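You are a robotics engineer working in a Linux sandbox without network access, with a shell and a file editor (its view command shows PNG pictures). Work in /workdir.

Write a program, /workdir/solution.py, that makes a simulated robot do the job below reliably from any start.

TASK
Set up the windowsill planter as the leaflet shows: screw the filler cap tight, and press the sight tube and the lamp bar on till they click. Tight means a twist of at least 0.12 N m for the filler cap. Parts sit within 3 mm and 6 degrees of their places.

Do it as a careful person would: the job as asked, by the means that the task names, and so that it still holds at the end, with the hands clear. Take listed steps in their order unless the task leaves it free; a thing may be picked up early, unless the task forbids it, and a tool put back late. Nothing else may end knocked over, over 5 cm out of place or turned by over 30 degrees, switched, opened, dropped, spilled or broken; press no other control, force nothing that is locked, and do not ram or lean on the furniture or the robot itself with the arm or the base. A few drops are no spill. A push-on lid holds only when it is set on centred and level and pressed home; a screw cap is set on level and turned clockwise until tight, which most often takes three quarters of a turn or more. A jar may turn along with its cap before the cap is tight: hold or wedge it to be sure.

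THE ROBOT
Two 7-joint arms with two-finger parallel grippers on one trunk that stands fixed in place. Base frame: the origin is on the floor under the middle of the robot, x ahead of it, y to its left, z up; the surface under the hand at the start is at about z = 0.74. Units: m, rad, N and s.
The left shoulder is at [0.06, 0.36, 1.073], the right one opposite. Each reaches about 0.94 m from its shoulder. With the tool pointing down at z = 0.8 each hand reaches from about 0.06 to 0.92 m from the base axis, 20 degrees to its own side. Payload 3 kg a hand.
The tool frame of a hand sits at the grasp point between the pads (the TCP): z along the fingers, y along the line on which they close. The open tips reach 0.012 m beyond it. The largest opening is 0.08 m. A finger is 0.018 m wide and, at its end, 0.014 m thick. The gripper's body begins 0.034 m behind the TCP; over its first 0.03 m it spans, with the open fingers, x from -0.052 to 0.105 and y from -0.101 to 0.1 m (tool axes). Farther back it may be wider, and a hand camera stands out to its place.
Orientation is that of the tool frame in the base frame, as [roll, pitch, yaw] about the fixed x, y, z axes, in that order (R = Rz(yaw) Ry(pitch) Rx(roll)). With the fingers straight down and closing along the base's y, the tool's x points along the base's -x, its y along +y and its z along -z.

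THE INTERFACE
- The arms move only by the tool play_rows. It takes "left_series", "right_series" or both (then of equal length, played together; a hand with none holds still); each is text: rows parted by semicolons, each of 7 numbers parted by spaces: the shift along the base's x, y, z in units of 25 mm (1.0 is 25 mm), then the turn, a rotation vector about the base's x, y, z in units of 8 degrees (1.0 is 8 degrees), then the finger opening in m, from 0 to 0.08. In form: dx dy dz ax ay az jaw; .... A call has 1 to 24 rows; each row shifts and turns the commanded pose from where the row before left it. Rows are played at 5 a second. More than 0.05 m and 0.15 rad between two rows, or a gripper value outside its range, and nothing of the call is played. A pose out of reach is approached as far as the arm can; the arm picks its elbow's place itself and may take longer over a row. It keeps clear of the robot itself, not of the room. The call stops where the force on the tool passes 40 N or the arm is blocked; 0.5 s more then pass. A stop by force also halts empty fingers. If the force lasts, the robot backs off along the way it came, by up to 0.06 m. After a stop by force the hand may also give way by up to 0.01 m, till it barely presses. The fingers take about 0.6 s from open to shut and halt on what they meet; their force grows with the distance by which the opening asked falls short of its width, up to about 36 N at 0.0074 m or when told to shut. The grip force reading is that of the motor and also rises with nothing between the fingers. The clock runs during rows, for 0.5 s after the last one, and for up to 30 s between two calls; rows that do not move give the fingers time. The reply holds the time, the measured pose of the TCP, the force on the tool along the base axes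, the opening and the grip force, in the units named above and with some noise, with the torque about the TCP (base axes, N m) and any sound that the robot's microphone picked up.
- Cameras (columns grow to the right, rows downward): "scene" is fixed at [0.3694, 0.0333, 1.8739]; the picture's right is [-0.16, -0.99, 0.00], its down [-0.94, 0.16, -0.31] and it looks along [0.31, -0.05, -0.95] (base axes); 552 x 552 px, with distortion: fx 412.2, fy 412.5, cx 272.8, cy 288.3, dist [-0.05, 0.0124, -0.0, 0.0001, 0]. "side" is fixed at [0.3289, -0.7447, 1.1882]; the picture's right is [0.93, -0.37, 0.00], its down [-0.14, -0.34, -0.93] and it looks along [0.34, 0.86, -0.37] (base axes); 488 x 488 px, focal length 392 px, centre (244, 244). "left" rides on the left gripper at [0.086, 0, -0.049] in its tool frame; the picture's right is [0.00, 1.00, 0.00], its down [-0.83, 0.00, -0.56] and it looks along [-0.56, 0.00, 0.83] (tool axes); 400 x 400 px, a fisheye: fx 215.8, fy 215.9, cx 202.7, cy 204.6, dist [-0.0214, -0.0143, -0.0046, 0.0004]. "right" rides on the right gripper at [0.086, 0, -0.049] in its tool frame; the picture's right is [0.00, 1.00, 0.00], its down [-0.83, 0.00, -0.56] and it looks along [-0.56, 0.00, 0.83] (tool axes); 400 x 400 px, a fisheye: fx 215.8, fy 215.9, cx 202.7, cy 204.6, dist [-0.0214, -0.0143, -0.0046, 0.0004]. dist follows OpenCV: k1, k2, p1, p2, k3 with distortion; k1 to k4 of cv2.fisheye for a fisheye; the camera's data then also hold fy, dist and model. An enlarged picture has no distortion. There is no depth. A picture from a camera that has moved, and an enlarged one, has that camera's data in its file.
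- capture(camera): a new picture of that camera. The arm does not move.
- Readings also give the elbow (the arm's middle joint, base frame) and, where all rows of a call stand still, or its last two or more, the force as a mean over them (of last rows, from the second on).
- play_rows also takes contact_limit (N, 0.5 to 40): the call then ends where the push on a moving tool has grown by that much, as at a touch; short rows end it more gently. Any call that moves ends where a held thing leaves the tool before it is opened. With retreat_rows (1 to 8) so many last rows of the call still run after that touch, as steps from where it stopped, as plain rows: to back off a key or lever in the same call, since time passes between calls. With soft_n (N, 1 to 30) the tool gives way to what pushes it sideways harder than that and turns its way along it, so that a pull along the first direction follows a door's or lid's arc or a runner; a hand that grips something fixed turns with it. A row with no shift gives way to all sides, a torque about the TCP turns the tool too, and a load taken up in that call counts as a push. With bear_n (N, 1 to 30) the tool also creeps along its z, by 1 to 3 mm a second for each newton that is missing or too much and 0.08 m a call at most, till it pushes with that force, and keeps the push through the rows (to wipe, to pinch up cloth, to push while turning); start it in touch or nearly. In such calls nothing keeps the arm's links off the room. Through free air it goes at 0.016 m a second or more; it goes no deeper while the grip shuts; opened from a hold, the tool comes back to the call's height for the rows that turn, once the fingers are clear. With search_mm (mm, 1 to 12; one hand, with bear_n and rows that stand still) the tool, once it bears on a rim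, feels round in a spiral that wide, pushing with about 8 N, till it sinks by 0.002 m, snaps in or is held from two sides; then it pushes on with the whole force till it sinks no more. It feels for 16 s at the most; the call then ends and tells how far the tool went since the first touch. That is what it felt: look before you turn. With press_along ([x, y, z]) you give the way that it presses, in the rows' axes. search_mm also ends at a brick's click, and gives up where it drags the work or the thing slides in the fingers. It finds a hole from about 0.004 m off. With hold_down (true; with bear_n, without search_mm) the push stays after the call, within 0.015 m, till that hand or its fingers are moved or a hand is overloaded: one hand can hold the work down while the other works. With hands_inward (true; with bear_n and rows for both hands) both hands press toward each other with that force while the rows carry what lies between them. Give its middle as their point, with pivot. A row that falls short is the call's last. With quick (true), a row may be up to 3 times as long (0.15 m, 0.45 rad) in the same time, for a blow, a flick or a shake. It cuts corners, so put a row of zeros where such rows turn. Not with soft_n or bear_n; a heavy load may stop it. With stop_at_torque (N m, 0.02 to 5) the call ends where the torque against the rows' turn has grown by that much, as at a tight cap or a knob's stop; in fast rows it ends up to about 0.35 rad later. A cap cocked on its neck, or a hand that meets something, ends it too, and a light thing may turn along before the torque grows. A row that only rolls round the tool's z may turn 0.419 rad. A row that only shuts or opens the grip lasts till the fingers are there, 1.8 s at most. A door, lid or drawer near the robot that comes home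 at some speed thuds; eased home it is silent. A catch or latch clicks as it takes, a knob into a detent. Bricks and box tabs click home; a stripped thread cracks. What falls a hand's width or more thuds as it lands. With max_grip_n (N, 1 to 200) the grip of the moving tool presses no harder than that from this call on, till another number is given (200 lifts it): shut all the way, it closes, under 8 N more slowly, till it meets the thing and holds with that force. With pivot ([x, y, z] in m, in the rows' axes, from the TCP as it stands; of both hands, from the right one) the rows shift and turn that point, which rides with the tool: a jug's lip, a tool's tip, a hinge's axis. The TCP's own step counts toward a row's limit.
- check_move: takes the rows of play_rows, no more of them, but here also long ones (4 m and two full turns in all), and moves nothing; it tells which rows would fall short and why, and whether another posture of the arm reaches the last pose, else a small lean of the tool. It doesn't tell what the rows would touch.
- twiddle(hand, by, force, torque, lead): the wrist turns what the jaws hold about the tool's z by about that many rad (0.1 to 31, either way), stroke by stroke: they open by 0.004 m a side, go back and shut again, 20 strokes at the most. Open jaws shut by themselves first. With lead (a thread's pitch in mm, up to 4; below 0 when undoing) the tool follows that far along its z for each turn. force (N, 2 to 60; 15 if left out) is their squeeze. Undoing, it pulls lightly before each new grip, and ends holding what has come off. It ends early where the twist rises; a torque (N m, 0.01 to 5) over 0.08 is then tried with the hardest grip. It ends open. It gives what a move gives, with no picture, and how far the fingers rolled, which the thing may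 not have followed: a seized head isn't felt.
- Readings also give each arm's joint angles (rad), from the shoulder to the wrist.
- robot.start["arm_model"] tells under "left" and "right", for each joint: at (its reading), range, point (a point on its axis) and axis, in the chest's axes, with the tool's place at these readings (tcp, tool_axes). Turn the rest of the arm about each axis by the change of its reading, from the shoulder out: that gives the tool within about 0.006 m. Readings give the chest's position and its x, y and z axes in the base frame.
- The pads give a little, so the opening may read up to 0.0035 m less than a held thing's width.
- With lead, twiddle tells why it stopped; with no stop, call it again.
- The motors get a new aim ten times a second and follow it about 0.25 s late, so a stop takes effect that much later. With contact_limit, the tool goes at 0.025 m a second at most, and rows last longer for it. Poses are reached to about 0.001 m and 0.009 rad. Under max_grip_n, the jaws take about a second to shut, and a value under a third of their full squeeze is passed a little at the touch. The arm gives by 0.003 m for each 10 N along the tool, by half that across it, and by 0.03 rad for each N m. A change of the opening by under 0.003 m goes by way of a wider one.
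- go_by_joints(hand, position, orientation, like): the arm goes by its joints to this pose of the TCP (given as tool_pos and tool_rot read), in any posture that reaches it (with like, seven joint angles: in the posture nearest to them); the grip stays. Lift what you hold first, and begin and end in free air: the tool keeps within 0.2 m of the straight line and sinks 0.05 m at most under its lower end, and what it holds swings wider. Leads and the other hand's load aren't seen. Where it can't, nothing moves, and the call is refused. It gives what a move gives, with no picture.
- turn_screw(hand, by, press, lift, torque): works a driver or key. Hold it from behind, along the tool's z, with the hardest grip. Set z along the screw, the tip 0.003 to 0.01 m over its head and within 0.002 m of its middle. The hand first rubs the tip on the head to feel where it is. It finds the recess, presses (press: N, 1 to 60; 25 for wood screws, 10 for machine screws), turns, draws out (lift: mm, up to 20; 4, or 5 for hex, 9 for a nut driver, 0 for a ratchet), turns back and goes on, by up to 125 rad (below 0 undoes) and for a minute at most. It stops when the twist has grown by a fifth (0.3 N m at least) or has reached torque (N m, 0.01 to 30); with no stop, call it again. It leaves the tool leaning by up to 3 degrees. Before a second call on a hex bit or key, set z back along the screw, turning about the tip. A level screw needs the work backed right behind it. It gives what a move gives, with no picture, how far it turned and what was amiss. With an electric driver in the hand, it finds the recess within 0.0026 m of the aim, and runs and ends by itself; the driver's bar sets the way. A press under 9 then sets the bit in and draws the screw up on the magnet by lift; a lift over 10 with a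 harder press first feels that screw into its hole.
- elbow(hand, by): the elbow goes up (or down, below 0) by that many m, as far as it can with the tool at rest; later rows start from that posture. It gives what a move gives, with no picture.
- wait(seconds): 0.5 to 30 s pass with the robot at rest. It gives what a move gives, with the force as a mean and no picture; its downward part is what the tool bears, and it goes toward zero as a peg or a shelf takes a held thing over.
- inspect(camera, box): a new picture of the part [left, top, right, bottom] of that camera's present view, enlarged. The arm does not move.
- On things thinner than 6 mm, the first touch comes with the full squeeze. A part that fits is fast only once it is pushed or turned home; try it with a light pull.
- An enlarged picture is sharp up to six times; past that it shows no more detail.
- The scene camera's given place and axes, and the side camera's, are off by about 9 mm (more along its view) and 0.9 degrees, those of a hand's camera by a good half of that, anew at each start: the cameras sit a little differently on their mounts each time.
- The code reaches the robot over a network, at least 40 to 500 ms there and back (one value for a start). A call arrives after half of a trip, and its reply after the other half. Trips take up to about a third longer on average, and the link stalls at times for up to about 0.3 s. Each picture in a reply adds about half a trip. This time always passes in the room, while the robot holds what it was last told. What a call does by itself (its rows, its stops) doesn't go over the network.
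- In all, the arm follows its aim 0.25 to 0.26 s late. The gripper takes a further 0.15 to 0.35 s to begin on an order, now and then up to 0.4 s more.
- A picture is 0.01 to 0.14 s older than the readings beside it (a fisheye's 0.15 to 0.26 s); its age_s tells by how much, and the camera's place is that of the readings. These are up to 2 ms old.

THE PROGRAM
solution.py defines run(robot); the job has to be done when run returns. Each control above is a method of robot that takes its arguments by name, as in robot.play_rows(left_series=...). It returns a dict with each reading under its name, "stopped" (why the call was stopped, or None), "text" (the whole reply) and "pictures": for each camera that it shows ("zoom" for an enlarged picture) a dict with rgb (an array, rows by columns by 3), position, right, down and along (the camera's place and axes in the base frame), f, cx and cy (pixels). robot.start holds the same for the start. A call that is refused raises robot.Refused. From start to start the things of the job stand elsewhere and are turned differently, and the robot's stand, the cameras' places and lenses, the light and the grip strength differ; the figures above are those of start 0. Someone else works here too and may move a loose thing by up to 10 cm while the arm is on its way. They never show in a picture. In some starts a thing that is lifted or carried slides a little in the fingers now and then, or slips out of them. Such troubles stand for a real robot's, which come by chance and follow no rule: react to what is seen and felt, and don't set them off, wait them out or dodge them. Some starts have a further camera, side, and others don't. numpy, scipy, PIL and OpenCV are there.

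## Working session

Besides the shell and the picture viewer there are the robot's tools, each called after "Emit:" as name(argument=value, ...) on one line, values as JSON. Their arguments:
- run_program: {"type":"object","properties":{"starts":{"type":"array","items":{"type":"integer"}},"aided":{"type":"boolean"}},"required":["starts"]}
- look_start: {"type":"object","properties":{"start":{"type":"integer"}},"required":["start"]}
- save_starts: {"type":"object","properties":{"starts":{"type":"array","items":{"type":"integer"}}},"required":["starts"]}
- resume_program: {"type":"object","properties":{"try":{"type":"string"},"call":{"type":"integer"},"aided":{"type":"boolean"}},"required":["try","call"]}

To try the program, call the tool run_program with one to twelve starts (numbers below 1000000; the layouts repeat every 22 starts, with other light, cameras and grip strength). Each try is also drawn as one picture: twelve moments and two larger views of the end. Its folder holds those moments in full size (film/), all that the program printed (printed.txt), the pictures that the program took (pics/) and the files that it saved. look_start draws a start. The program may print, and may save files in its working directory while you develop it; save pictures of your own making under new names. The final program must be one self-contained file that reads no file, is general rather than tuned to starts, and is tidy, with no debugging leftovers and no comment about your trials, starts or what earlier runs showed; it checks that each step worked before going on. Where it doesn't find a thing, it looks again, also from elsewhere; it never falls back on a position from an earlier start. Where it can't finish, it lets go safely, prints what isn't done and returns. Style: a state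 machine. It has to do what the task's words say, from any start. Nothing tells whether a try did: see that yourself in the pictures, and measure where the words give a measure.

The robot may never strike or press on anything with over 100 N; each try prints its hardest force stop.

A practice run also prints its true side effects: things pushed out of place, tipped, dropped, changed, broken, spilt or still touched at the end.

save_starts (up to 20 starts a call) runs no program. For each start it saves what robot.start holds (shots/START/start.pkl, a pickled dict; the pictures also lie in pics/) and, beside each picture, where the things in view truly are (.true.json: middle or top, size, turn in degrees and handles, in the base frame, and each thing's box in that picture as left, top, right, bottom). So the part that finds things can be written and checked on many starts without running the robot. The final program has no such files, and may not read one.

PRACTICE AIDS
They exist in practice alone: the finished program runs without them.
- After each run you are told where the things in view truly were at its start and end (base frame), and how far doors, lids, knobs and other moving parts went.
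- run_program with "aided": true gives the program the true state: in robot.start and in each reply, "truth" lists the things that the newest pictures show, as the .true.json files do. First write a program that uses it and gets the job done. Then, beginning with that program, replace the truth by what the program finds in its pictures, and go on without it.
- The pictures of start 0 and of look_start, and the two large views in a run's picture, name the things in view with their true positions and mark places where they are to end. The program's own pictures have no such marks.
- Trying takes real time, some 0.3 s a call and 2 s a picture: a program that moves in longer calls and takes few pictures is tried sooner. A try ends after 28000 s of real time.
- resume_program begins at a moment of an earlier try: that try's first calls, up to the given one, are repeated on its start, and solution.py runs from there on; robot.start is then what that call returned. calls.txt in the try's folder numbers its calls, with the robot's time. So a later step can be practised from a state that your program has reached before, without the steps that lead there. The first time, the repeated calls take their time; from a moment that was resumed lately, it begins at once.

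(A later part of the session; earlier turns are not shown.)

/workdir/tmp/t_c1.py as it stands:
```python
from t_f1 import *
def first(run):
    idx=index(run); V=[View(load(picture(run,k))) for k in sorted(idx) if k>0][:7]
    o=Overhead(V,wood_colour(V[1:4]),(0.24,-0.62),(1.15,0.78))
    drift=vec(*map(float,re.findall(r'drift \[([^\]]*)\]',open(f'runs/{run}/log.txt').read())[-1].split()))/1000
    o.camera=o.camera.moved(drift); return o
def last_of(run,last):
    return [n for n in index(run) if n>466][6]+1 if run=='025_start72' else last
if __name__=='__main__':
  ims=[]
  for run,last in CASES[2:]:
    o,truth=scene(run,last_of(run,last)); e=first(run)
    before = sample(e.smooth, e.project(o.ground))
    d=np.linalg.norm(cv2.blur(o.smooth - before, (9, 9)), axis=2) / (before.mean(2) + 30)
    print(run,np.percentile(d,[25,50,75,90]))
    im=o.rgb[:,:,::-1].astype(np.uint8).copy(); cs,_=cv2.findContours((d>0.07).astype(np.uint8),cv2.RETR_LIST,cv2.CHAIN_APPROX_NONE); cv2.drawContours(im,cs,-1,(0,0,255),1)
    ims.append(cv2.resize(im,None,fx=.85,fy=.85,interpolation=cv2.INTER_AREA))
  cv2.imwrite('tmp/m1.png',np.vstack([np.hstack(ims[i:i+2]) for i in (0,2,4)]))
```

```bash
cd /workdir; cat dev/a_head.py dev/b_shapes.py dev/d_arm.py
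```

```text
"""Sets up the windowsill planter in the order of its leaflet.

Every part goes through the same states: find it, plan a grasp, pick it up, look at it in the
fingers, carry it, seat it and check it. Things are found by colour and then measured by fitting
their outlines to the pictures of the hand cameras, which are first calibrated on the tank.
"""
import contextlib
import copy
import functools
import itertools
from collections import Counter
from dataclasses import dataclass, field, replace

import cv2
import numpy as np

TABLE = 0.74
UP = np.array([0.0, 0.0, 1.0])
DOWN = np.diag([-1.0, 1.0, -1.0])
HANDS = ("left", "right")


class Trouble(Exception):
    """A step did not go as it should."""


# ---------------------------------------------------------------- geometry

def vec(*values):
    return np.array(values, float)


def unit(v):
    return v / (np.linalg.norm(v, axis=-1, keepdims=True) + 1e-12)


def norm(v):
    return float(np.linalg.norm(v))


def wrap(angle, period=2 * np.pi):
    return (angle + period / 2) % period - period / 2


def turn(rotvec):
    return cv2.Rodrigues(np.array(rotvec, float))[0]


def turn_of(rotation):
    """Rotation vector of a rotation by less than half a turn."""
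    skew = vec(rotation[2, 1] - rotation[1, 2], rotation[0, 2] - rotation[2, 0],
               rotation[1, 0] - rotation[0, 1]) / 2
    return unit(skew) * np.arctan2(norm(skew), (np.trace(rotation) - 1) / 2)


def about_z(angle):
    return turn((0, 0, angle))


@dataclass
class Frame:
    """A rigid placement: origin p and axes R."""
    p: np.ndarray
    R: np.ndarray = field(default_factory=lambda: np.eye(3))

    def __matmul__(self, other):
        return Frame(self.p + self.R @ other.p, self.R @ other.R)

    def out(self, points):
        return np.asarray(points) @ self.R.T + self.p

    def into(self, points):
        return (np.asarray(points) - self.p) @ self.R

    def inverse(self):
        return Frame(-self.R.T @ self.p, self.R.T)

    def moved(self, shift):
        return Frame(self.p + shift, self.R)

    def raised(self, height):
        return self.moved(height * UP)

    def nudged(self, step):
        """Shifted by step[:3] and turned by step[3:], both along its own axes."""
        return self @ Frame(step[:3], turn(step[3:]))

    @property
    def yaw(self):
        return float(np.arctan2(-self.R[0, 1], self.R[1, 1]))

    @property
    def tilt(self):
        return float(np.arccos(np.clip(self.R[2, 2], -1, 1)))


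def freedoms(frame, pivot=None, x=0.0, y=0.0, z=0.0, roll=0.0, pitch=0.0, yaw=0.0):
    """Shifts along and turns about a pivot's axes (by default the base's), each as a nudge of a frame."""
    pivot = frame.inverse() @ (pivot or Frame(frame.p))
    shifts = [(*size * axis, 0, 0, 0) for size, axis in zip((x, y, z), pivot.R.T) if size]
    turns = [(*np.cross(pivot.p, size * axis), *size * axis) for size, axis in zip((roll, pitch, yaw), pivot.R.T) if size]
    return np.array(shifts + turns)


def upright(x, y, z, yaw=0.0):
    return Frame(vec(x, y, z), about_z(yaw))


def tool_axes(yaw, lean=0.0):
    """Fingers down; a positive lean swings them toward the hand camera's side."""
    return about_z(yaw) @ turn((0, lean, 0)) @ DOWN



# ---------------------------------------------------------------- shapes (sizes given in mm)

class Solid:
    """A convex upright piece: a rounded oblong whose sides step in with the height.

    The profile lists (height, inset). A solid without a colour is only a line to be seen.
    """

    def __init__(self, colour, half, corner, profile, at=(0, 0)):
        self.colour = colour
        self.half, self.corner, self.at = vec(*half) / 1000, corner / 1000, vec(*at) / 1000
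        self.profile = np.array(profile, float) / 1000
        self.low, self.high = self.profile[[0, -1], 0]
        self.points = np.vstack([self.loop(z, inset) for z, inset in self.profile])

    def loop(self, z, inset):
        angle = (np.arange(40) + 0.5) * np.pi / 20
        way = np.column_stack([np.cos(angle), np.sin(angle)])
        corner = max(self.corner - inset, 0)
        flat = self.at + np.sign(way) * (self.half - inset - corner) + corner * way
        return np.column_stack([flat, np.full(len(flat), z)])

    def inset(self, z):
        return float(np.interp(z, *self.profile.T))

    def altered(self, floor=-1.0, lift=0.0):
        """The part of it that lies above a floor, lifted."""
        floor = max(floor, self.low)
        profile = np.array([(floor, self.inset(floor)), *self.profile[self.profile[:, 0] > floor]]) + (lift, 0)
        return Solid(self.colour, 1000 * self.half, 1000 * self.corner, 1000 * profile, 1000 * self.at)

    def skin(self):
        """Points spread over its sides and top."""
        gap = max(0.005, self.half.min() / 8)
        rings = [self.loop(z, self.inset(z)) for z in np.arange(self.high, self.low, -3 * gap)]
        rings += [self.loop(self.high, inset) for inset in np.arange(2 * gap, self.half.min(), 2 * gap)]
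        points = []
        for ring in rings:
            ring = np.vstack([ring, ring[:1]])
            along = np.cumsum([0, *np.linalg.norm(np.diff(ring, axis=0), axis=1)])
            points += [np.column_stack([np.interp(np.arange(0, along[-1], gap), along, axis) for axis in ring.T])]
        return np.vstack(points)

    def distance(self, points):
        """From each point; zero within."""
        x, y = (np.maximum(np.abs(points[:, i] - self.at[i]) - self.half[i] + self.corner, 0) for i in (0, 1))
        height = np.maximum(self.low - points[:, 2], points[:, 2] - self.high)
        return np.hypot(np.maximum(np.hypot(x, y) - self.corner, 0), np.maximum(height, 0))


def turned(colour, *profile, at=(0, 0)):
    """A round piece from its (height, radius) pairs."""
    widest = max(radius for _, radius in profile)
    return Solid(colour, (widest, widest), widest, [(z, widest - radius) for z, radius in profile], at)


def block(colour, half, low, high, at=(0, 0), corner=0.5):
    return Solid(colour, half, corner, [(low, 0), (high, 0)], at)


WELL, NECK, SOCKET, FIN, LAMP_BLOCK = (-124, -7.5), (124, -7.5), (0, 72), (0, 34), (0, 43.2)
HOLES = ((-70, -7.5), (0, -7.5), (70, -7.5))

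TUB = Solid("white", (150, 58), 7, [(0, 2), (2, 0), (60, 0), (61, 0.7)])
POST_SOCKET = block("white", (11.3, 11.3), 0, 54, SOCKET)
LAMP_BAR = [block("white", (110, 17.8), 2, 10.2, (0, -36.4), corner=10.5),
            block("white", (9, 26), 1, 11.3, (0, 7)), block("white", (11, 11), 0.3, 17.5, LAMP_BLOCK)]
SHAPES = {
    "tub": [TUB],
    "tank": [TUB, POST_SOCKET, block(None, (147, 55), 61, 61, corner=4)],
    "float": [turned("white", (0, 11.4), (2.4, 13.8), (20.6, 13.8), (21.6, 12.8)),
              turned("red", (22, 5.85), (78.2, 5.85), (79.8, 4.3))],
    "deck": [block("green", (149.8, 57.9), 7, 10.7, corner=8),
             block("green", (30, 6), 10.7, 24, FIN, corner=3),
             turned("green", (10.7, 12), (19, 12), at=WELL),
             turned("green", (10.7, 13), (21, 13), at=NECK),
             *[turned("hole", (z, 21.3), at=hole) for hole in HOLES for z in (6.7, 10.7)]],
    "cap": [turned("orange", (0, 17.4), (15, 17.4), (16, 16.4))],
    "tube": [turned("clear", (0, 15.1), (49, 15.1), (50, 14.3))],
    "pot": [turned("dark", (0, 16.8), (32.6, 20.6)), turned("dark", (32.6, 23.35), (41.2, 23.35), (42.5, 22))],
    "seedling": [turned("dark", (0, 12.2), (1, 13), (46.8, 15.5))],
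    "dome": [turned("clear", (0, 27.55), (38, 27.55), (47, 25.3), (52.4, 16)),
             turned("leaf", (52.4, 7.35), (62.5, 7.35), (64.5, 5.4))],
    "post": [block("metal", (7.9, 7.9), 0, 190.5), block("dark", (4.8, 4.8), 190.5, 203)],
    "bar": [solid.altered(solid.high - 0.001) for solid in LAMP_BAR],   # its sides lie in the shade
    "leaflet": [block("white", (210, 44), -1, 0, (0, 44)), block(None, (300, 100), -1, -1, (0, 180))],
    "yellow tray": [block("yellow", (168, 130), 0, 10, corner=12)],
    "blue tray": [block("blue", (168, 130), 0, 10, corner=12)],
}


def walls(length, width, height):
    return [block("wall", half, 0, height, (side * x, side * y)) for side in (-1, 1)
            for half, x, y in (((length, 1.5), 0, width - 1.5), ((1.5, width), length - 1.5, 0))]


# What the hand has to keep clear of, where that differs from what is seen.
BULK = {**{kind: [solid for solid in solids if solid.colour not in (None, "hole")] for kind, solids in SHAPES.items()},
        "tank": walls(150, 58, 61) + [POST_SOCKET],
        "bar": LAMP_BAR,
        "seedling": SHAPES["seedling"] + [turned("leaf", (47, 16), (68, 16))],
        "leaflet": [block("white", (210, 149), -120, 0, (0, 149))],
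        "wall": [block("white", (700, 200), 0, 400, (0, 200))],
        "yellow tray": walls(168, 130, 11), "blue tray": walls(168, 130, 11)}
SKIN = {kind: np.vstack([solid.skin() for solid in solids]) for kind, solids in BULK.items()}
# The point of each shape that is found by its colour: the middle, but of a dome the knob.
MIDDLE = {kind: UP * max(solid.high for solid in solids) * (0.9 if kind == "dome" else 0.5)
          for kind, solids in SHAPES.items()}
# How far the parts that can topple are tilted when they lie on their sides.
LYING = {"float": 1.69, "tube": 1.57, "pot": 1.38, "seedling": 1.52, "dome": 1.57, "post": 1.57}

# The gripper's blocks stand in a frame whose z points back from the TCP, x away from the camera.
BACKWARD = Frame(np.zeros(3), DOWN)
HAND_BODY = [block("hand", (24, 102), 34, 112, corner=10), block("hand", (14, 17), 42, 82, (38, 0))]
HAND_CAMERA = block("hand", (41, 21), 41, 95, (-64, 0))


def lowest(solids, frame):
    return min(frame.out(solid.points)[:, 2].min() for solid in solids)


@functools.cache
def finger_blocks(opening):
    """The fingers at an opening in mm."""
    return [solid for side in (-1, 1) for solid in (
        block("hand", (9, 7), -12.3, 9, (0, side * (opening / 2 + 7))),
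        block("hand", (10.5, 10), 9, 34, (0, side * (opening / 2 + 17.5))))]

# ---------------------------------------------------------------- arms

CAMERA_AT = vec(0.086, 0, -0.049)
CAMERA_ALONG = vec(-0.562, 0, 0.827)
UPPER_ARM, FOREARM = np.hypot(0.316, 0.0825), np.hypot(0.384, 0.0825)
WRIST_BACK, WRIST_ASIDE = 0.2075, 0.088


@dataclass
class Pose:
    """A tool frame with its heading counted through whole turns, as the wrist winds."""
    frame: Frame
    heading: float

    @staticmethod
    def of(frame, near):
        return Pose(frame, near + wrap(frame.yaw - near))

    @staticmethod
    def at(point, heading, lean=0.0):
        return Pose(Frame(np.array(point, float), tool_axes(heading, lean)), heading)

    @property
    def p(self):
        return self.frame.p

    def moved(self, shift):
        return Pose(self.frame.moved(shift), self.heading)

    def raised(self, height):
        return self.moved(height * UP)

    def level(self, z):
        return self.raised(z - self.p[2])

    def toward(self, goal, share):
        start, end = (about_z(-pose.heading) @ pose.frame.R for pose in (self, goal))
        heading = self.heading + share * (goal.heading - self.heading)
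        axes = about_z(heading) @ turn(share * turn_of(end @ start.T)) @ start
        return Pose(Frame(self.p + share * (goal.p - self.p), axes), heading)

    def steps_to(self, goal, shift, angle):
        start, end = (about_z(-pose.heading) @ pose.frame.R for pose in (self, goal))
        swing = np.hypot(goal.heading - self.heading, 1.4 * norm(turn_of(end @ start.T)))
        count = int(np.ceil(max(norm(goal.p - self.p) / shift, swing / angle, 1e-9)))
        return [self.toward(goal, (i + 1) / count) for i in range(count)]


def row_between(start, end, jaw):
    numbers = [*(end.p - start.p) / 0.025,
               *turn_of(end.frame.R @ start.frame.R.T) / np.radians(8), jaw]
    return " ".join(f"{number:.6f}" for number in numbers)


def read_frame(reply, hand):
    roll, pitch, yaw = reply[hand + "_tool_rot"]
    return Frame(vec(*reply[hand + "_tool_pos"]),
                 about_z(yaw) @ turn((0, pitch, 0)) @ turn((roll, 0, 0)))


class Arm:
    """One arm: keeps the commanded pose, plays paths and knows what it can reach."""

    def __init__(self, robot, name):
        self.robot, self.name = robot, name
        self.side = 1 if name == "left" else -1
        model = robot.start["arm_model"][name]
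        self.shoulder = vec(*robot.start["chest position"]) + model["point"][0]
        self.limits = np.array(model["range"])
        self.reply, self.heard = robot.start, ""
        self.aim = self.pose
        self.jaw = min(self.width, 0.08)
        self.mount, self.wood, self.mishaps = np.zeros(6), None, []
        self.lens = View(robot.start["pictures"][name])
        self.eye = self.aim.frame.inverse() @ self.lens.given
        self.home = Pose.at((0.29, 0.57 * self.side, 1.05), 0.3 * self.side)

    @property
    def pose(self):
        frame = read_frame(self.reply, self.name)
        return Pose.of(frame, self.bearing(frame.p) + self.side * self.reply[self.name + "_joint angles"][6])

    @property
    def width(self):
        return self.reply[self.name + "_grip_width"]

    @property
    def force(self):
        return vec(*self.reply[self.name + "_ft_force"])

    @property
    def moment(self):
        return vec(*self.reply[self.name + "_moment"])

    def bearing(self, point):
        return float(np.arctan2(*(point - self.shoulder)[1::-1]))

    def windings(self, frame):
        """The poses, whole turns of the wrist apart, that might give a tool frame."""
        neutral = self.bearing(frame.p) + self.side * self.limits[6].mean()
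        first = Pose.of(frame, neutral)
        other = Pose(frame, first.heading - np.sign(first.heading - neutral) * 2 * np.pi)
        return [first] + [other] * int(abs(other.heading - neutral) < 3.5)

    def posture(self, poses):
        """Elbow-up posture for each pose: (room to the nearest limit, elbow, wrist).

        The room is in metres of stretch; a radian of a joint counts as a tenth of a metre.
        """
        point = np.array([pose.p for pose in poses])
        axes = np.array([pose.frame.R for pose in poses])
        heading = np.array([pose.heading for pose in poses])
        along = axes[:, :, 2]
        flange = point - WRIST_BACK * along - self.shoulder
        aside = unit(np.cross(along, np.cross(UP, flange)))
        for _ in range(12):
            wrist = flange - WRIST_ASIDE * aside
            far = np.linalg.norm(wrist, axis=1)
            ahead = unit(wrist * (1, 1, 0))
            span = np.clip(far, 0.1, UPPER_ARM + FOREARM - 1e-4)
            rise = np.arcsin(wrist[:, 2] / far)
            upper = rise + np.arccos((UPPER_ARM**2 + span**2 - FOREARM**2) / (2 * UPPER_ARM * span))
            fore = rise - np.arccos((FOREARM**2 + span**2 - UPPER_ARM**2) / (2 * FOREARM * span)) - 0.212
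            forearm = ahead * np.cos(fore)[:, None] + UP * np.sin(fore)[:, None]
            left = np.cross(UP, ahead)
            hinge = np.cross(forearm, along) + 1e-3 * left
            hinge = unit(hinge * np.sign(np.sum(hinge * left, 1))[:, None])
            wanted = unit(np.cross(along, hinge))
            unsettled = np.linalg.norm(wanted - aside, axis=1)
            aside = unit(aside + wanted)
        roll = np.arccos(np.clip(np.sum(hinge * left, 1), -1, 1))
        bend = np.arctan2(np.sum(forearm * aside, 1), np.sum(forearm * along, 1))
        twist = np.arctan2(np.sum(axes[:, :, 1] * -aside, 1), np.sum(axes[:, :, 0] * -aside, 1))
        winding = heading - np.arctan2(ahead[:, 1], ahead[:, 0])
        twist = (winding + wrap(twist - winding)) * self.side
        angles = np.min([twist - self.limits[6, 0] - 0.15, self.limits[6, 1] - twist - 0.15,
                         self.limits[1, 1] - (np.pi / 2 - upper - 0.255) - 0.02, bend + 0.3,
                         1.3 - roll, 0.3 - 3 * unsettled], axis=0)
        other_hand = np.linalg.norm((point - self.home.p * (1, -1, 1))[:, :2], axis=1) - 0.27
        room = np.min([UPPER_ARM + FOREARM - far, far - 0.21, 0.1 * angles, other_hand], axis=0)
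        elbow = UPPER_ARM * (ahead * np.cos(upper)[:, None] + UP * np.sin(upper)[:, None])
        return room, elbow + self.shoulder, wrist + self.shoulder

    def play(self, poses, **options):
        """Plays a row for each pose. Gives False where the arm stopped or fell short."""
        for first in range(0, len(poses), 24):
            path = [self.aim] + poses[first:first + 24]
            rows = ";".join(row_between(a, b, self.jaw) for a, b in zip(path, path[1:]))
            self.reply = self.robot.play_rows(**{self.name + "_series": rows}, **options)
            self.heard += str(self.reply.get("heard", ""))
            self.aim = path[-1]
            if self.reply["stopped"] or "out of reach" in self.reply["text"]:
                self.aim = self.pose
                return False
        return True

    def go(self, *goals, speed=0.2, swing=0.7, rest=0, **options):
        """Straight through the goals at that speed, then so many rows at rest."""
        poses = [self.aim]
        for goal in goals:
            poses += poses[-1].steps_to(goal, speed / 5, swing / 5)
        return self.play(poses[1:] + poses[-1:] * rest, **options)

    def move(self, *goals, **options):
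        """The same, on a way that has to be free."""
        if not self.go(*goals, **options):
            raise Trouble(self.reply["stopped"] or "a pose was out of reach")

    def settle(self, goal, point=np.zeros(3), tolerance=0.0015):
        """Goes to a goal nearby and corrects the aim till a point that rides with the tool is in its place."""
        aim = goal
        for _ in range(3):
            self.move(aim, speed=0.025, swing=0.4, rest=1, contact_limit=8)
            here = self.pose.frame
            miss = (here.out(point) - goal.frame.out(point)) * (1, 1, 0.6)
            if norm(miss) < tolerance and norm(here.R - goal.frame.R) < 0.02:
                break
            aim = aim.toward(Pose.of(goal.frame @ here.inverse() @ aim.frame, goal.heading), 0.8)
        self.aim = goal

    def bear(self, force):
        """Creeps down or up till the tool presses on what is under it with about that force."""
        for _ in range(10):
            missing = force - self.force[2]
            if abs(missing) < 1.3 + 0.1 * force:
                break
            self.move(self.aim.raised(-np.clip(0.00045 * missing, -0.004, 0.003)), rest=1)

    def set_jaw(self, width):
        self.jaw = float(np.clip(width, 0, 0.08))
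        self.play([self.aim])

    def screens(self, tool):
        """The hand itself, as what hides a part of its camera's picture."""
        return [(solid, tool @ BACKWARD) for solid in finger_blocks(round(1000 * self.width)) + HAND_BODY]

    def imagine(self, pose):
        """The view that the hand camera would have from a pose."""
        view = copy.copy(self.lens)
        view.camera, view.screens = (pose.frame @ self.eye).nudged(self.mount), self.screens(pose.frame)
        return view

    def look(self, points=None):
        """The hand camera's whole picture, or an enlarged one of some points that lie close together."""
        box = None if points is None else self.imagine(self.pose).box(points, 14)
        if box and box[2] - box[0] < 250:
            picture = self.robot.inspect(camera=self.name, box=box)["pictures"]["zoom"]
        else:
            picture = self.robot.capture(camera=self.name)["pictures"][self.name]
        view = View({**picture, "position": self.pose.frame.out(self.eye.p)}, self.mount)
        view.screens = self.screens(self.pose.frame)
        return view
```

```bash
cd /workdir; ls runs/028_start92; cat runs/028_start92/log.txt | cut -c1-220 | head -60; cat tmp/t_p4.py; cat tmp/t_p5.py
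```

```text
calls.log
calls.txt
film
film.png
fits.pkl
log.txt
pics
printed.txt
solution.py
survey t=0 #0 cpu 0 float
  found leaf(1.00,-0.30) yell(0.66,0.47) blue(0.66,-0.19) wall(1.19,0.00) deck(0.66,0.52) bar(0.65,-0.26) pot(0.55,0.39) pot(0.75,0.24) pot(0.66,0.41) floa(0.76,0.42) cap(0.80,0.36) dome(0.76,0.12) dome(0.42,-0.17) dome(
calibrate t=7 #9 cpu 9 float
  mount left [ 0.1  3.5  2.9  6.3  3.1 -0.4] drift [14.3  0.3  0. ] err [ 0.6 -0.1  0.5] tilt 0.0/0 yaw 0.5
calibrate t=49 #23 cpu 18 float
  mount right [ 2.9 -2.6  5.8 -0.6 16.6  3.6] drift [14.3  0.3  0. ] err [ 0.6 -0.   0.5] tilt 0.0/0 yaw 0.4
calibrate t=96 #39 cpu 27 float
  mount right [ 2.9 -2.6  5.8 -0.6 16.6  3.6] drift [14.3  0.3  0. ] err [ 0.6 -0.   0.5] tilt 0.0/0 yaw 0.4
scout t=96 #39 cpu 27 float
   fit refresh      bar      #[42] sup 1.00 n[232] moved [-2.7 11.   1.1] err [-0.1 -0.7 -1.2] tilt 0.0/0 yaw -0.0
   fit refresh      dome     #[42] sup 0.96 n[115] moved [-4.   6.4  0.2] err [-0.2  0.  -1.6] tilt 0.0/0
   fit refresh      seedling #[42] sup 0.84 n[56] moved [-7.   9.4 -0.6] err [ 0.9  0.3 -2.6] tilt 0.0/0
   fit c_refresh    post     #[42] sup 0.88 n[177] moved [-6.7 11.9 -0.4] err [ 2.3  0.5 -1.9] tilt 0.0/0 yaw -1.9
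choose t=111 #42 cpu 27 float
  plan float left worth 3.03 at 0.772,0.424 h -0.00 lean -0.00 -> h -0.83 open 25 
   fit refresh      pot      #[45] sup 1.00 n[88] moved [-2.2 -1.  -5. ] err [ 0.8 -2.2 -2.7] tilt 0.0/0
   fit refresh      pot      #[45] sup 1.00 n[128] moved [-4.  -1.6  1.6] err [-0.   0.  -0.2] tilt 0.0/0
   fit refresh      cap      #[45] sup 0.89 n[70] moved [-7.3 -1.7  1.1] err [-0.  -0.4 -0.9] tilt 0.0/0
   fit refresh      tube     #[45] sup 0.95 n[97] moved [-3.5 -2.4  1.2] err [ 0.1 -0.2 -0.8] tilt 0.0/0
   fit c_refresh    float    #[45] sup 0.94 n[130] moved [-6.3 -2.9  0.2] err [ 0.6  0.  -1.9] tilt 0.0/0
  plan float left worth 3.18 at 0.766,0.421 h 0.00 lean -0.00 -> h -0.83 open 25 
pick t=122 #45 cpu 29 float
   fit c_pick       float    #[47] sup 1.00 n[246] moved [-0.4  0.6  1.6] err [ 0.1  0.6 -0.4] tilt 0.0/0
   fit pick         float    #[47, 45] sup 0.93 n[246, 130] moved [-0.2 -0.1  0.3] err [-0.1  0.5 -0.1] tilt 0.0/0
  width 11.4
align t=135 #53 cpu 29 float
   fit measure_tank tank     #[55] sup 0.93 n[109] moved [-0.4  0.3  0.1] err [0.2 0.3 0.6] tilt 0.0/0 yaw 0.5
   fit see_held     float    #[57] sup 0.99 n[174] moved [ 1.   0.6 -0.1] err [ 0.3  0.2 -0.1] tilt 0.2/0
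   held moved [-0.2  1.2  0.2] turn 0.2 w 11.4 err [ 0.3  0.2 -0.1] tilt 0.2/0
   fit measure_tank tank     #[55, 57] sup 0.77 n[109, 126] moved [ 0.1 -0.   0. ] err [0.3 0.3 0.5] tilt 0.0/0 yaw 0.5
     #62 the force on the tool changed by as much as was asked; the commanded p   F [-0.4  0.   1.2] z0.8141
  sink short -0.1 try 0 off [ 0.1 -1.1] F [-0.4  0.   1.2]
   fit see_seated   float    #[65] sup 0.84 n[263] moved [-0.6  0.2  0.8] err [-0.8  0.3  0.7] tilt 0.1/0
   fit measure_tank tank     #[67] sup 0.98 n[120] moved [-0.3 -0.3  0.2] err [ 0.  -0.   0.7] tilt 0.0/0 yaw 0.4
choose t=162 #67 cpu 31 deck
  plan deck left worth 3.17 at 0.672,0.518 h 0.00 lean -0.00 -> h -0.83 open 26 
   fit refresh      pot      #[69] sup 0.98 n[81] moved [-2.4 -2.9 -1.1] err [ 0.5 -0.4 -2.9] tilt 0.0/0
   fit refresh      pot      #[69] sup 1.00 n[79] moved [ 0.7 -0.6 -2.5] err [ 0.6 -0.5 -2.7] tilt 0.0/0
   fit refresh      tube     #[69] sup 0.94 n[67] moved [ 2.3 -4.  -6.5] err [ 2.4 -4.2 -7.3] tilt 0.0/0
   fit c_refresh    deck     #[69] sup 0.90 n[157] moved [-5.5 -5.4  0.9] err [-0.2 -0.1 -1.1] tilt 0.0/0 yaw 0.1
  plan deck left worth 3.17 at 0.667,0.513 h 0.00 lean -0.00 -> h -0.83 open 26 
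pick t=166 #69 cpu 33 deck
   fit c_pick       deck     #[71] sup 0.85 n[110] moved [0.1 0.6 0.4] err [-0.1  0.5 -0.6] tilt 0.0/0 yaw 0.0
   fit pick         deck     #[71, 69] sup 0.83 n[110, 157] moved [-0.1 -0.5 -0.4] err [-0.2  0.  -1. ] tilt 0.0/0 yaw 0.1
  width 11.7
align t=179 #76 cpu 33 deck
   fit measure_tank tank     #[79] sup 0.93 n[118] moved [0.1 0.3 0.2] err [0.1 0.3 0.7] tilt 0.0/0 yaw 0.6
   fit see_held     deck     #[81] sup 0.94 n[90] moved [0.8 0.5 0.5] err [ 0.8  0.1 -0.3] tilt 0.6/0 yaw -0.3
   held moved [-0.2  0.9 -0.5] turn 0.5 w 11.7 err [ 0.8  0.1 -0.3] tilt 0.6/0 yaw -0.3
   fit measure_tank tank     #[79, 81] sup 0.93 n[118, 6] moved [-0.  -0.   0.2] err [0.1 0.3 0.7] tilt 0.0/0 yaw 0.6
     #85 the force on the tool changed by as much as was asked; the commanded p   F [-0.3 -0.3 -1.6] z0.8196
  sink short 0.2 try 0 off [1.  0.5] F [-0.3 -0.3 -1.6]
   fit see_seated   deck     #[88] sup 0.89 n[112] moved [ 0.8  1.  -0.6] err [-0.5 -0.4 -0.6] tilt 0.6/0 yaw -0.3
choose t=203 #88 cpu 35 cap
  EXC Trouble('no hand can get at the cap') ['choose:1626']
PRINT Setback: no hand can get at the cap
recover t=203 #88 cpu 44 cap
survey t=214 #89 cpu 44 cap
  found leaf(0.86,0.13) yell(0.67,0.46) blue(0.67,-0.19) wall(1.05,0.00) bar(0.67,-0.26) pot(0.56,0.39) pot(0.76,0.24) pot(0.67,0.41) cap(0.81,0.36) dome(0.44,-0.17) dome(0.77,0.12) dome(0.65,-0.13) seed(0.75,0.06) seed(
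calibrate t=219 #97 cpu 53 cap
from t_c1 import *
class Rb: pass
rb=Rb(); rb.start=pickle.load(open('shots/0/start.pkl','rb')); arms=[Arm(rb,h) for h in HANDS]
KINDS={k[:4]:k for k in BULK}; KINDS.update(leaf='leaflet')
def world(run,number):
    """things as the truth of picture `number` and the survey before it show them"""
    L=open(f'runs/{run}/log.txt').read(); ns=[int(x) for x in re.findall(r'survey t=\d+ #(\d+)',L) if int(x)<number]
    o,_=scene(run,[k for k in index(run) if k>ns[-1]][6]+1)
    fs=[f for f in fits(run) if f['views'][0]['number']==number]; f=fs[-1]; part=Thing(f['kind'],Frame(*f['out']))
    truth=[x for x in fits(run) if x['who']!='' and x['views'][0]['number']<=number]
    T={}
    for x in truth:
        for t in x['views'][0]['truth']: T[t.get('id',None) or (t['name'],)+tuple(np.round(t['centre'][:2],1))]=t
    found=re.findall(r'(\w{3,4}(?:\?\d+)?)\(([-\d.]+),([-\d.]+)\)',[l for l in L.split('survey t=')[len(ns)].split('\n') if l.startswith('  found')][0])
    if part.kind=='post': part.frame=Frame(part.frame.p,part.pivot.R@turn((0,part.frame.tilt,0)))
    return o,part,found
for run,number in [(f'027_start{a.split(":")[0]}',int(a.split(':')[1])) for a in sys.argv[1:]]:
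    o,part,found=world(run,number); t0=time.time()
    L=open(f'runs/{run}/log.txt').read()
    tf=[f for f in fits(run) if f['kind']=='tank' and f['views'][0]['number']<number][-1]; tank=Thing('tank',Frame(*tf['out'])); tank.frame=upright(*tank.frame.p[:2],TABLE,tank.frame.yaw)
    T=[t for v in tf['views'] for t in v['truth'] if kind_of(t)=='tank']
    if T: tank.frame=true_frame(T[0])
    i=[k for k,*_ in found].index('tank'); planter=[tank]; st=list(STEPS)
    for k,*_ in found[i+1:]:
        s=next(s for s in st if s.kind==KINDS[k]); st.remove(s); planter.append(Thing(s.kind,tank.frame@s.frame))
    fixed=recognise(o,Counter(SCENERY),planter)+[Thing('wall',upright(1.04,0,TABLE,-np.pi/2))]
    loose=[part]+[Thing(KINDS[k.split('?')[0]],upright(float(x),float(y),TABLE+.002,-np.pi/2*(k=='post'))) for k,x,y in found[4:i] if not (k.startswith(part.kind[:4]) and '?' in k)]
    for p in loose:
        if p.kind in('bar','deck') : p.frame=o.search(p.kind,standing(p.kind))[0][1]
    goal=tank.frame@next(s for s in st if s.kind==part.kind).frame; things=fixed+loose+planter; out=''
    for _ in range(4):
        P=plan_step(arms,[part],goal,things,loose,o)
        if not P: out+=' NONE'; break
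        lean=lambda p:-np.arcsin((about_z(-p.heading)@p.frame.R)[0,2])
        out+=' [%s %s w%.1f h%.1f lean%+.2f -> h%.1f lean%+.2f %s (%.2f,%.2f) t%d]'%(P.part.kind,P.arm.name[0],P.worth,P.pick.heading,lean(P.pick),P.place.heading,lean(P.place),P.purpose,*P.goal.p[:2],np.degrees(P.goal.tilt))
        P.part.frame=P.goal
        if P.purpose=='seat': break
    print(run,number,part.kind,out,'%.0fs'%(time.time()-t0),flush=True)
from t_c1 import *
class Rb: pass
rb=Rb(); rb.start=pickle.load(open('shots/0/start.pkl','rb')); arms=[Arm(rb,h) for h in HANDS]
KINDS={k[:4]:k for k in BULK}; KINDS.update(leaf='leaflet')
def world(run,number):
    """things as the truth of picture `number` and the survey before it show them"""
    L=open(f'runs/{run}/log.txt').read(); ns=[int(x) for x in re.findall(r'survey t=\d+ #(\d+)',L) if int(x)<number]
    o,_=scene(run,[k for k in index(run) if k>ns[-1]][6]+1)
    fs=[f for f in fits(run) if f['views'][0]['number']==number]; f=fs[-1]; part=Thing(f['kind'],Frame(*f['out']))
    truth=[x for x in fits(run) if x['who']!='' and x['views'][0]['number']<=number]
    T={}
    for x in truth:
        for t in x['views'][0]['truth']: T[t.get('id',None) or (t['name'],)+tuple(np.round(t['centre'][:2],1))]=t
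    found=re.findall(r'(\w{3,4}(?:\?\d+)?)\(([-\d.]+),([-\d.]+)\)',[l for l in L.split('survey t=')[len(ns)].split('\n') if l.startswith('  found')][0])
    if part.kind=='post': part.frame=Frame(part.frame.p,part.pivot.R@turn((0,part.frame.tilt,0)))
    return o,part,found
for run,number in [(f'027_start{a.split(":")[0]}',int(a.split(':')[1])) for a in sys.argv[1:]]:
    o,part,found=world(run,number); t0=time.time()
    L=open(f'runs/{run}/log.txt').read()
    tf=[f for f in fits(run) if f['kind']=='tank' and f['views'][0]['number']<number][-1]; tank=Thing('tank',Frame(*tf['out'])); tank.frame=upright(*tank.frame.p[:2],TABLE,tank.frame.yaw)
    T=[t for v in tf['views'] for t in v['truth'] if kind_of(t)=='tank']
    if T: tank.frame=true_frame(T[0])
    i=[k for k,*_ in found].index('tank'); planter=[tank]; st=list(STEPS)
    for k,*_ in found[i+1:]:
        s=next(s for s in st if s.kind==KINDS[k]); st.remove(s); planter.append(Thing(s.kind,tank.frame@s.frame))
    fixed=recognise(o,Counter(SCENERY),planter)+[Thing('wall',upright(1.04,0,TABLE,-np.pi/2))]
    loose=[part]+[Thing(KINDS[k.split('?')[0]],upright(float(x),float(y),TABLE+.002,-np.pi/2*(k=='post'))) for k,x,y in found[4:i] if not (k.startswith(part.kind[:4]) and '?' in k)]
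    for p in loose:
        if p.kind in('bar','deck') : p.frame=o.search(p.kind,standing(p.kind))[0][1]
    goal=tank.frame@next(s for s in st if s.kind==part.kind).frame; things=fixed+loose+planter; out=''
    sp=Space([t for t in things if t is not part]); own=Space([part]); print(run,number,part.kind,'mid',part.middle,'axis',part.frame.R[:,2])
    rows=[]
    for cost,lean,lower in grips_of(part,part.frame):
      for arm in arms:
        for spin in spins_of(part.kind,part.frame):
          for pose in arm.windings(part.frame@grasp_of(part.kind,spin,lean,lower)):
            room,el,wr=arm.posture([pose,pose.raised(LIFT)]); op=round(HANDLING[part.kind].width+7); back=pose.frame@BACKWARD
            g=dict(room=room.min(),finger=sp.finger_gap(pose,op,True),floor=lowest(finger_blocks(op),back)-lowest(BULK[part.kind],part.frame)+.004,
                   body=gap_between(sp.points,HAND_BODY,back)-.002,cam=gap_between(sp.points,[HAND_CAMERA],back)-.002,table=lowest(HAND_BODY+[HAND_CAMERA],back)-TABLE-.01,arm=sp.arm_gap(pose,el[0],wr[0])-.002,own=own.arm_gap(pose,el[0],wr[0])+.002)
            rows.append((sum(min(v-.002,0) for v in g.values())+.01*min(g.values()),lean,lower,arm.name[0],-pose.frame.R[2,1],pose.heading,g))
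    for r in sorted(rows,key=lambda r:-r[0])[:3]: print('   %.4f lean %.2f lower %d %s roll %.2f h %.1f'%r[:6],{k:round(1000*v) for k,v in r[6].items()})
```

```bash
cd /workdir; cat dev/t_trace.py; cat tmp/t_plan.py; cat tmp/w.py
```

```text
# ================= development trace (never part of the final program)
import builtins, os, pickle, signal, sys, time, traceback
np.set_printoptions(suppress=True, precision=1, linewidth=200)
_T = dict(job=None, truth=[], pic=0, fits=[])
def log(*a):
    with open('log.txt', 'a') as f: builtins.print(*a, file=f)
def print(*a):
    builtins.print(*a); log('PRINT', *a)
def _late(*_):
    log('WATCHDOG', [f.name for f in traceback.extract_stack()][-14:]); pickle.dump(_T['fits'], open('fits.pkl', 'wb')); os._exit(3)
signal.signal(signal.SIGALRM, _late); signal.alarm(WATCHDOG if 'WATCHDOG' in globals() else 3000)

class _Robot:
    def __init__(self, robot): self._r = robot; self.start = robot.start; self.Refused = robot.Refused; self.n = 0; self.t = 0
    def __getattr__(self, name):
        def call(**k):
            w = time.time(); r = getattr(self._r, name)(**k); self.n += 1; self.t = r.get('time_s', self.t)
            h = 'right' if 'right_series' in k else 'left' if 'left_series' in k else _T['job'].arm.name
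            with open('calls.log', 'a') as out:
                head = (self.n, '%.1f real %.1f' % (self.t, time.time() - w), '<'.join([f.name for f in traceback.extract_stack(limit=6)][-3::-1]))
                if h + '_tool_rot' in r:
                    f = read_frame(r, h)
                    builtins.print(*head, h[0], 'rows', k.get(h + '_series', '').count(';') + 1, np.round(1000 * f.p, 1), 'h %.2f' % f.yaw, 'F', vec(*r[h + '_ft_force']), 'M', r[h + '_moment'], 'w %.1f' % (1000 * r[h + '_grip_width']), r.get('stopped') or '', r.get('heard') or '', file=out)
                else: builtins.print(*head, name, file=out)
            if r.get('pictures'):
                _T['truth'] = r.get('truth', []); _T['pic'] = self.n
            if h + '_tool_rot' in r and (r.get('stopped') or r.get('heard') or 'out of reach' in r['text']):
                a = _T['job'].arm
                log('     #%d' % self.n, (r.get('stopped') or '').split('): ')[-1][:70], r.get('heard') or '', 'REACH' * ('out of reach' in r['text']), 'F', vec(*r[a.name + '_ft_force']), 'z%.4f' % r[a.name + '_tool_pos'][2])
            return r
        return call

_view_init = View.__init__
def _init(self, picture, mount=np.zeros(6)):
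    _view_init(self, picture, mount); self.number, self.truth = _T['pic'], _T['truth']
    self.meta = {k: v for k, v in picture.items() if k != 'rgb'}; self.mount = mount.copy()
View.__init__ = _init

_KIND = {id(v): k for k, v in SHAPES.items()}; _KIND[id(DECKED)] = 'tank'
def _error(kind, frame, truth):
    pts = frame.out(np.vstack([s.points for s in SHAPES[kind] if s.colour]))
    own = np.vstack([s.points for s in BULK[kind]] + [[(0, 0, 0)]]); mid = frame.out((own.min(0) + own.max(0)) / 2)
    ts = [t for t in truth if t['name'].split()[-1] == kind]
    if not ts: return ''
    t = min(ts, key=lambda t: norm(mid - t['centre']))
    e = 1000 * (mid - t['centre'])
    return 'err %s tilt %.1f/%d' % (e, np.degrees(frame.tilt), t['tilt']) + (' yaw %.1f' % np.degrees(wrap(frame.yaw - np.radians(t['yaw']), np.pi / 2)) if kind in ('tank', 'deck', 'bar', 'post') else '')
_locate = locate
def locate(views, solids, frame, ways, slack):
    out, support = _locate(views, solids, frame, ways, slack)
    who = sys._getframe(1).f_code.co_name
    if who == 'measure': who = sys._getframe(2).f_code.co_name
    if who == 'confirm': who = 'c_' + sys._getframe(3).f_code.co_name
    kind = _KIND.get(id(solids)) or getattr(sys._getframe(1).f_locals.get('part'), 'kind', 'tank')
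    if who not in ('<listcomp>', 'fit_mount', 'examine', '_examined'): log('   fit %-12s %-8s #%s sup %.2f n%s moved %s' % (who, kind, [v.number for v in views], support, [len(outline(v, solids, out)[0]) for v in views], 1000 * (out.p - frame.p)), _error(kind, out, views[0].truth))
    P = lambda f: (f.p, f.R); S = lambda s: dict(s.__dict__, points=None)
    _T['fits'].append(dict(who=who, kind=kind, views=[dict(number=v.number, meta=v.meta, mount=v.mount, truth=v.truth, screens=[(S(s), P(f)) for s, f in v.screens]) for v in views], solids=[S(s) for s in solids], frame=P(frame), ways=ways, slack=slack, out=P(out), support=support))
    return out, support

def _traced(name):
    inner = getattr(Job, name)
    def state(self):
        if name not in ('approach', 'release', 'lower', 'check'): log('%s t=%.0f #%d cpu %.0f' % (name, self.robot.t, self.robot.n, time.process_time()), self.steps[0].kind if self.steps else '')
        try: nxt = inner(self)
        except Exception as e:
            log('  EXC', repr(e), [f.name + ':%d' % f.lineno for f in traceback.extract_tb(e.__traceback__)[1:]]); raise
        p = self.plan
        if name in ('choose', 'approach') and p and nxt:
            log('  plan %s %s worth %.2f at %.3f,%.3f h %.2f lean %.2f -> h %.2f %s' % (p.part.kind, p.arm.name, p.worth, *p.part.frame.p[:2], p.pick.heading, -np.arcsin((about_z(-p.pick.heading) @ p.pick.frame.R)[0, 2]), p.place.heading, 'open %d ' % p.opening + ('' if p.purpose == 'seat' else p.purpose.upper() + ' %.2f,%.2f' % tuple(p.goal.p[:2]))))
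        if name == 'survey': log('  found', ' '.join('%s%s(%.2f,%.2f)' % (t.kind[:4], '?%d' % np.degrees(t.frame.tilt) * t.doubtful, *t.frame.p[:2]) for t in self.bench.things))
        if name == 'calibrate': log('  mount', self.arm.name, 1000 * self.arm.mount, 'drift', 1000 * self.bench.drift, _error('tank', self.bench.tank.frame, _T['truth']))
        if name == 'pick': log('  width %.1f' % (1000 * self.arm.width))
        return nxt
    setattr(Job, name, state)
for _n in STATES if 'STATES' in globals() else 'survey calibrate choose approach pick align lower set_aside drag release check tighten recover search scout search_seat finish'.split():
    if hasattr(Job, _n): _traced(_n)
_settle = Arm.settle
def _settled(self, goal, point=np.zeros(3), tolerance=0.0015):
    n = self.robot.n; _settle(self, goal, point, tolerance)
    with open('calls.log', 'a') as out: builtins.print('   settled in', self.robot.n - n, 'goal', np.round(1000 * goal.p, 1), 'err', 1000 * (self.pose.frame.out(point) - goal.frame.out(point)), 'rot', 1000 * turn_of(self.pose.frame.R @ goal.frame.R.T), file=out)
Arm.settle = _settled
_see_held = Job.see_held
def _seen_held(self, view):
    was = self.held.frame; _see_held(self, view); log('   held moved', 1000 * (self.held.frame.p - was.p), 'turn %.1f' % np.degrees(norm(turn_of(self.held.frame.R @ was.R.T))), 'w %.1f' % (1000 * self.arm.width), _error(self.held.kind, self.carried.frame, view.truth))
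Job.see_held = _seen_held
_sink = Job.sink
def _sunk(self, target):
    short = _sink(self, target); log('  sink short %.1f try %d off %s F %s' % (1000 * short, self.attempt, 1000 * (self.carried.frame.p - target.p)[:2], self.arm.force)); return short
Job.sink = _sunk
_examine = Bench.examine
def _examined(self, view, part):
    _examine(self, view, part); log('   examined', part.kind, '#%d' % view.number, 'kept' if part in self.loose else 'REFUTED', 1000 * part.middle, 'sup %.2f' % self.measure([view], part, 0.002)[1], _error(part.kind, part.frame, view.truth))
Bench.examine = _examined
_snug = Job.snug
def _snugged(self):
    h = self.arm.aim.heading; ok = _snug(self); log('  snug', ok, 'by %.3f' % (h - self.arm.aim.heading), 'F', self.arm.force, 'Mz %.2f' % self.arm.moment[2], 'z %.4f' % self.arm.pose.p[2]); return ok
Job.snug = _snugged

def run(robot):
    robot = _Robot(robot); job = _T['job'] = Job(robot)
    try: job.run()
    finally:
        pickle.dump(_T['fits'], open('fits.pkl', 'wb'))
        T = robot.capture(camera='scene').get('truth', [])
        log('END t=%.0f calls %d cpu %.0f' % (robot.t, robot.n, time.process_time()))
exec(open('/workdir/tmp/lib.py').read())
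def seat(at,z): return Frame(vec(*at,z)/1000)
STEPS=[("float",seat(WELL,5)),("deck",seat((0,0),55)),("cap",seat(NECK,65)),("tube",seat(WELL,65)),*[(k,seat(HOLES[i],z)) for k,z in(("pot",33),("seedling",36),("dome",65)) for i in(1,0,2)],("post",seat(SOCKET,5)),("bar",seat((0,28.8),195))]
class Rb: pass
for s in map(int,sys.argv[1:]):
    rb=Rb(); rb.start=pickle.load(open(f'shots/{s}/start.pkl','rb')); arms=[Arm(rb,h) for h in HANDS]; t0=time.time()
    T=[Thing(kind_of(t),true_frame(t)) for t in tab.truth(s)]; g=lambda k:[t for t in T if t.kind==k]; tank=g('tank')[0]; b=g('bar')[0].frame.p; loose=[t for t in T if t is not tank]
    T+=[Thing('leaflet',standing('leaflet')[1].moved(vec(b[0]+.175,b[1]+.38,0))),Thing('wall',upright(b[0]+.37,0,TABLE,-np.pi/2)),Thing('blue tray',upright(b[0]-.005,b[1]+.075,TABLE)),Thing('yellow tray',upright(b[0]+.005,b[1]+.74,TABLE))]
    T0=[Thing(t.kind,t.frame) for t in T]; O=Rb(); O.bare=lambda p:p[:,1].min()>b[1]-.08 and not any(t.near(p.mean(0),.03) for t in T0 if 'tray' in t.kind)
    out=[]
    for k,st in STEPS:
      goal=tank.frame@st
      for n in range(4):
        P=plan_step(arms,[t for t in loose if t.kind==k],goal,T,loose,O)
        if not P and k in('cap','tube'):
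            pl=[t for t in T if t is tank or (t.kind in('float','deck','cap') and t not in loose)]; part=[t for t in loose if t.kind==k][0]; D=plan_drag(arms,part,goal,T,pl)
            if D:
                sh=D.goal.p-D.part.frame.p; out.append('DRAG%s'%(sh*1000)); goal=goal.moved(sh)
                for t in pl: t.frame=t.frame.moved(sh)
                continue
        if not P: part=[t for t in loose if t.kind==k][0]; out.append(k[:2]+'-NONE(%.2f,%.2f)'%tuple(part.frame.p[:2])); part.frame=goal; loose.remove(part); break
        a=P.arm; lean=np.arcsin((about_z(-P.pick.heading)@P.pick.frame.R)[0,2]); P.part.frame=P.place.frame@P.load.frame
        if P.worth<2.4 or not (P.purpose=='seat') or abs(lean)>.3: out.append('%s%s%s%s%s'%(P.part.kind[:3],a.name[0].upper(),'%+.2f'%-lean if abs(lean)>.1 else '','(%.1f%s)'%(P.worth,'n'*(P.opening-HANDLING[P.part.kind].width<10)),'' if (P.purpose=='seat') else '>%.2f,%.2f'%tuple(P.part.frame.p[:2])))
        if a is not arms[0]: arms.reverse()
        if (P.purpose=='seat'): loose.remove(P.part); break
    print(s,'%.0fs'%(time.time()-t0),' '.join(out),flush=True)
WATCHDOG=3100
```

```bash
cd /workdir; grep -n "found" runs/028_start92/log.txt | head -3 | cut -c1-600; grep -c . runs/028_start92/log.txt; cat tmp/t_c1.py | head -40; cat tmp/t_f1.py | head -30; grep -h "plan cap" runs/*_start4/log.txt runs/*_start26/log.txt runs/*_start48/log.txt 2>/dev/null | head
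```

```text
2:  found leaf(1.00,-0.30) yell(0.66,0.47) blue(0.66,-0.19) wall(1.19,0.00) deck(0.66,0.52) bar(0.65,-0.26) pot(0.55,0.39) pot(0.75,0.24) pot(0.66,0.41) floa(0.76,0.42) cap(0.80,0.36) dome(0.76,0.12) dome(0.42,-0.17) dome(0.63,-0.13) seed(0.73,0.06) seed(0.81,-0.19) seed(0.52,-0.14) post(0.78,-0.23) tube(0.62,0.36) tank(0.49,0.13)
59:  found leaf(0.86,0.13) yell(0.67,0.46) blue(0.67,-0.19) wall(1.05,0.00) bar(0.67,-0.26) pot(0.56,0.39) pot(0.76,0.24) pot(0.67,0.41) cap(0.81,0.36) dome(0.44,-0.17) dome(0.77,0.12) dome(0.65,-0.13) seed(0.75,0.06) seed(0.83,-0.19) seed(0.54,-0.14) post(0.80,-0.23) tube(0.63,0.36) tank(0.51,0.13) floa(0.42,0.22) deck(0.51,0.13)
72:  found leaf(0.86,0.13) yell(0.67,0.46) blue(0.67,-0.19) wall(1.05,0.00) bar(0.67,-0.26) pot(0.56,0.39) pot(0.76,0.24) pot(0.67,0.41) cap(0.81,0.36) dome(0.77,0.12) dome(0.44,-0.17) dome(0.65,-0.13) seed(0.75,0.06) seed(0.83,-0.19) seed(0.54,-0.14) post(0.80,-0.23) tube(0.63,0.36) tank(0.51,0.13) floa(0.42,0.22) deck(0.51,0.13)
150
from t_f1 import *
def first(run):
    idx=index(run); V=[View(load(picture(run,k))) for k in sorted(idx) if k>0][:7]
    o=Overhead(V,wood_colour(V[1:4]),(0.24,-0.62),(1.15,0.78))
    drift=vec(*map(float,re.findall(r'drift \[([^\]]*)\]',open(f'runs/{run}/log.txt').read())[-1].split()))/1000
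    o.camera=o.camera.moved(drift); return o
def last_of(run,last):
    return [n for n in index(run) if n>466][6]+1 if run=='025_start72' else last
if __name__=='__main__':
  ims=[]
  for run,last in CASES[2:]:
    o,truth=scene(run,last_of(run,last)); e=first(run)
    before = sample(e.smooth, e.project(o.ground))
    d=np.linalg.norm(cv2.blur(o.smooth - before, (9, 9)), axis=2) / (before.mean(2) + 30)
    print(run,np.percentile(d,[25,50,75,90]))
    im=o.rgb[:,:,::-1].astype(np.uint8).copy(); cs,_=cv2.findContours((d>0.07).astype(np.uint8),cv2.RETR_LIST,cv2.CHAIN_APPROX_NONE); cv2.drawContours(im,cs,-1,(0,0,255),1)
    ims.append(cv2.resize(im,None,fx=.85,fy=.85,interpolation=cv2.INTER_AREA))
  cv2.imwrite('tmp/m1.png',np.vstack([np.hstack(ims[i:i+2]) for i in (0,2,4)]))
from fits import *
def records(run): return pickle.load(open(f'runs/{run}/records.pkl','rb'))
def scene(run,last=None):
    if last is None:
        R=records(run); tr=[r for r in R if r['tag']=='truth'][0]; last=tr['last']; truth=tr['truth']; drift=[r for r in R if r['tag']=='state'][0]['drift']
    else:
        drift=vec(*map(float,re.findall(r'drift \[([^\]]*)\]',open(f'runs/{run}/log.txt').read())[-1].split()))/1000; truth=None
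    V=[]
    for k in range(last-7,last):
        d=load(picture(run,k)); d['position']=vec(*d['position'])+drift; V.append(View(d))
    return Overhead(V,wood_colour(V[1:4]),(0.24,-0.62),(1.15,0.78)),truth
import re
CASES=[('026_start66',None),('026_start67',None),('026_start79',None),('026_start82',None),('025_start69',217),('025_start72',480),('025_start74',90),('025_start68',141)]
if __name__=='__main__':
  for run,last in CASES[:4]:
    if run=='025_start72': last=[n for n in index(run) if n>466][6]+1
    o,truth=scene(run,last); print('==',run)
    kinds={'025_start69':['tube'],'025_start72':['post'],'025_start74':['deck'],'025_start68':['deck']}.get(run,sys.argv[1:] or PARTS)
    for kind in kinds:
        T=[t for t in truth or [] if kind_of(t)==kind]; s='%-8s'%kind; t0=time.time()
        for name,rests in (('S',standing(kind)),('F',fallen(kind))):
            s+=' |'+name
            for w,f in o.search(kind,rests,count=8)[:4]:
                if w<0.8: continue
                m=Thing(kind,f).middle; t=min(T,key=lambda t:norm((m-t['centre'])[:2])) if T else None
                d=norm((m-t['centre'])[:2]) if t else 1
                s+=' %.2f'%w+('(t%d %dmm)'%(t['tilt'],1000*d) if d<0.035 else '(%.2f,%.2f)'%tuple(m[:2]))
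        print(s,'%.0fs'%(time.time()-t0))
```

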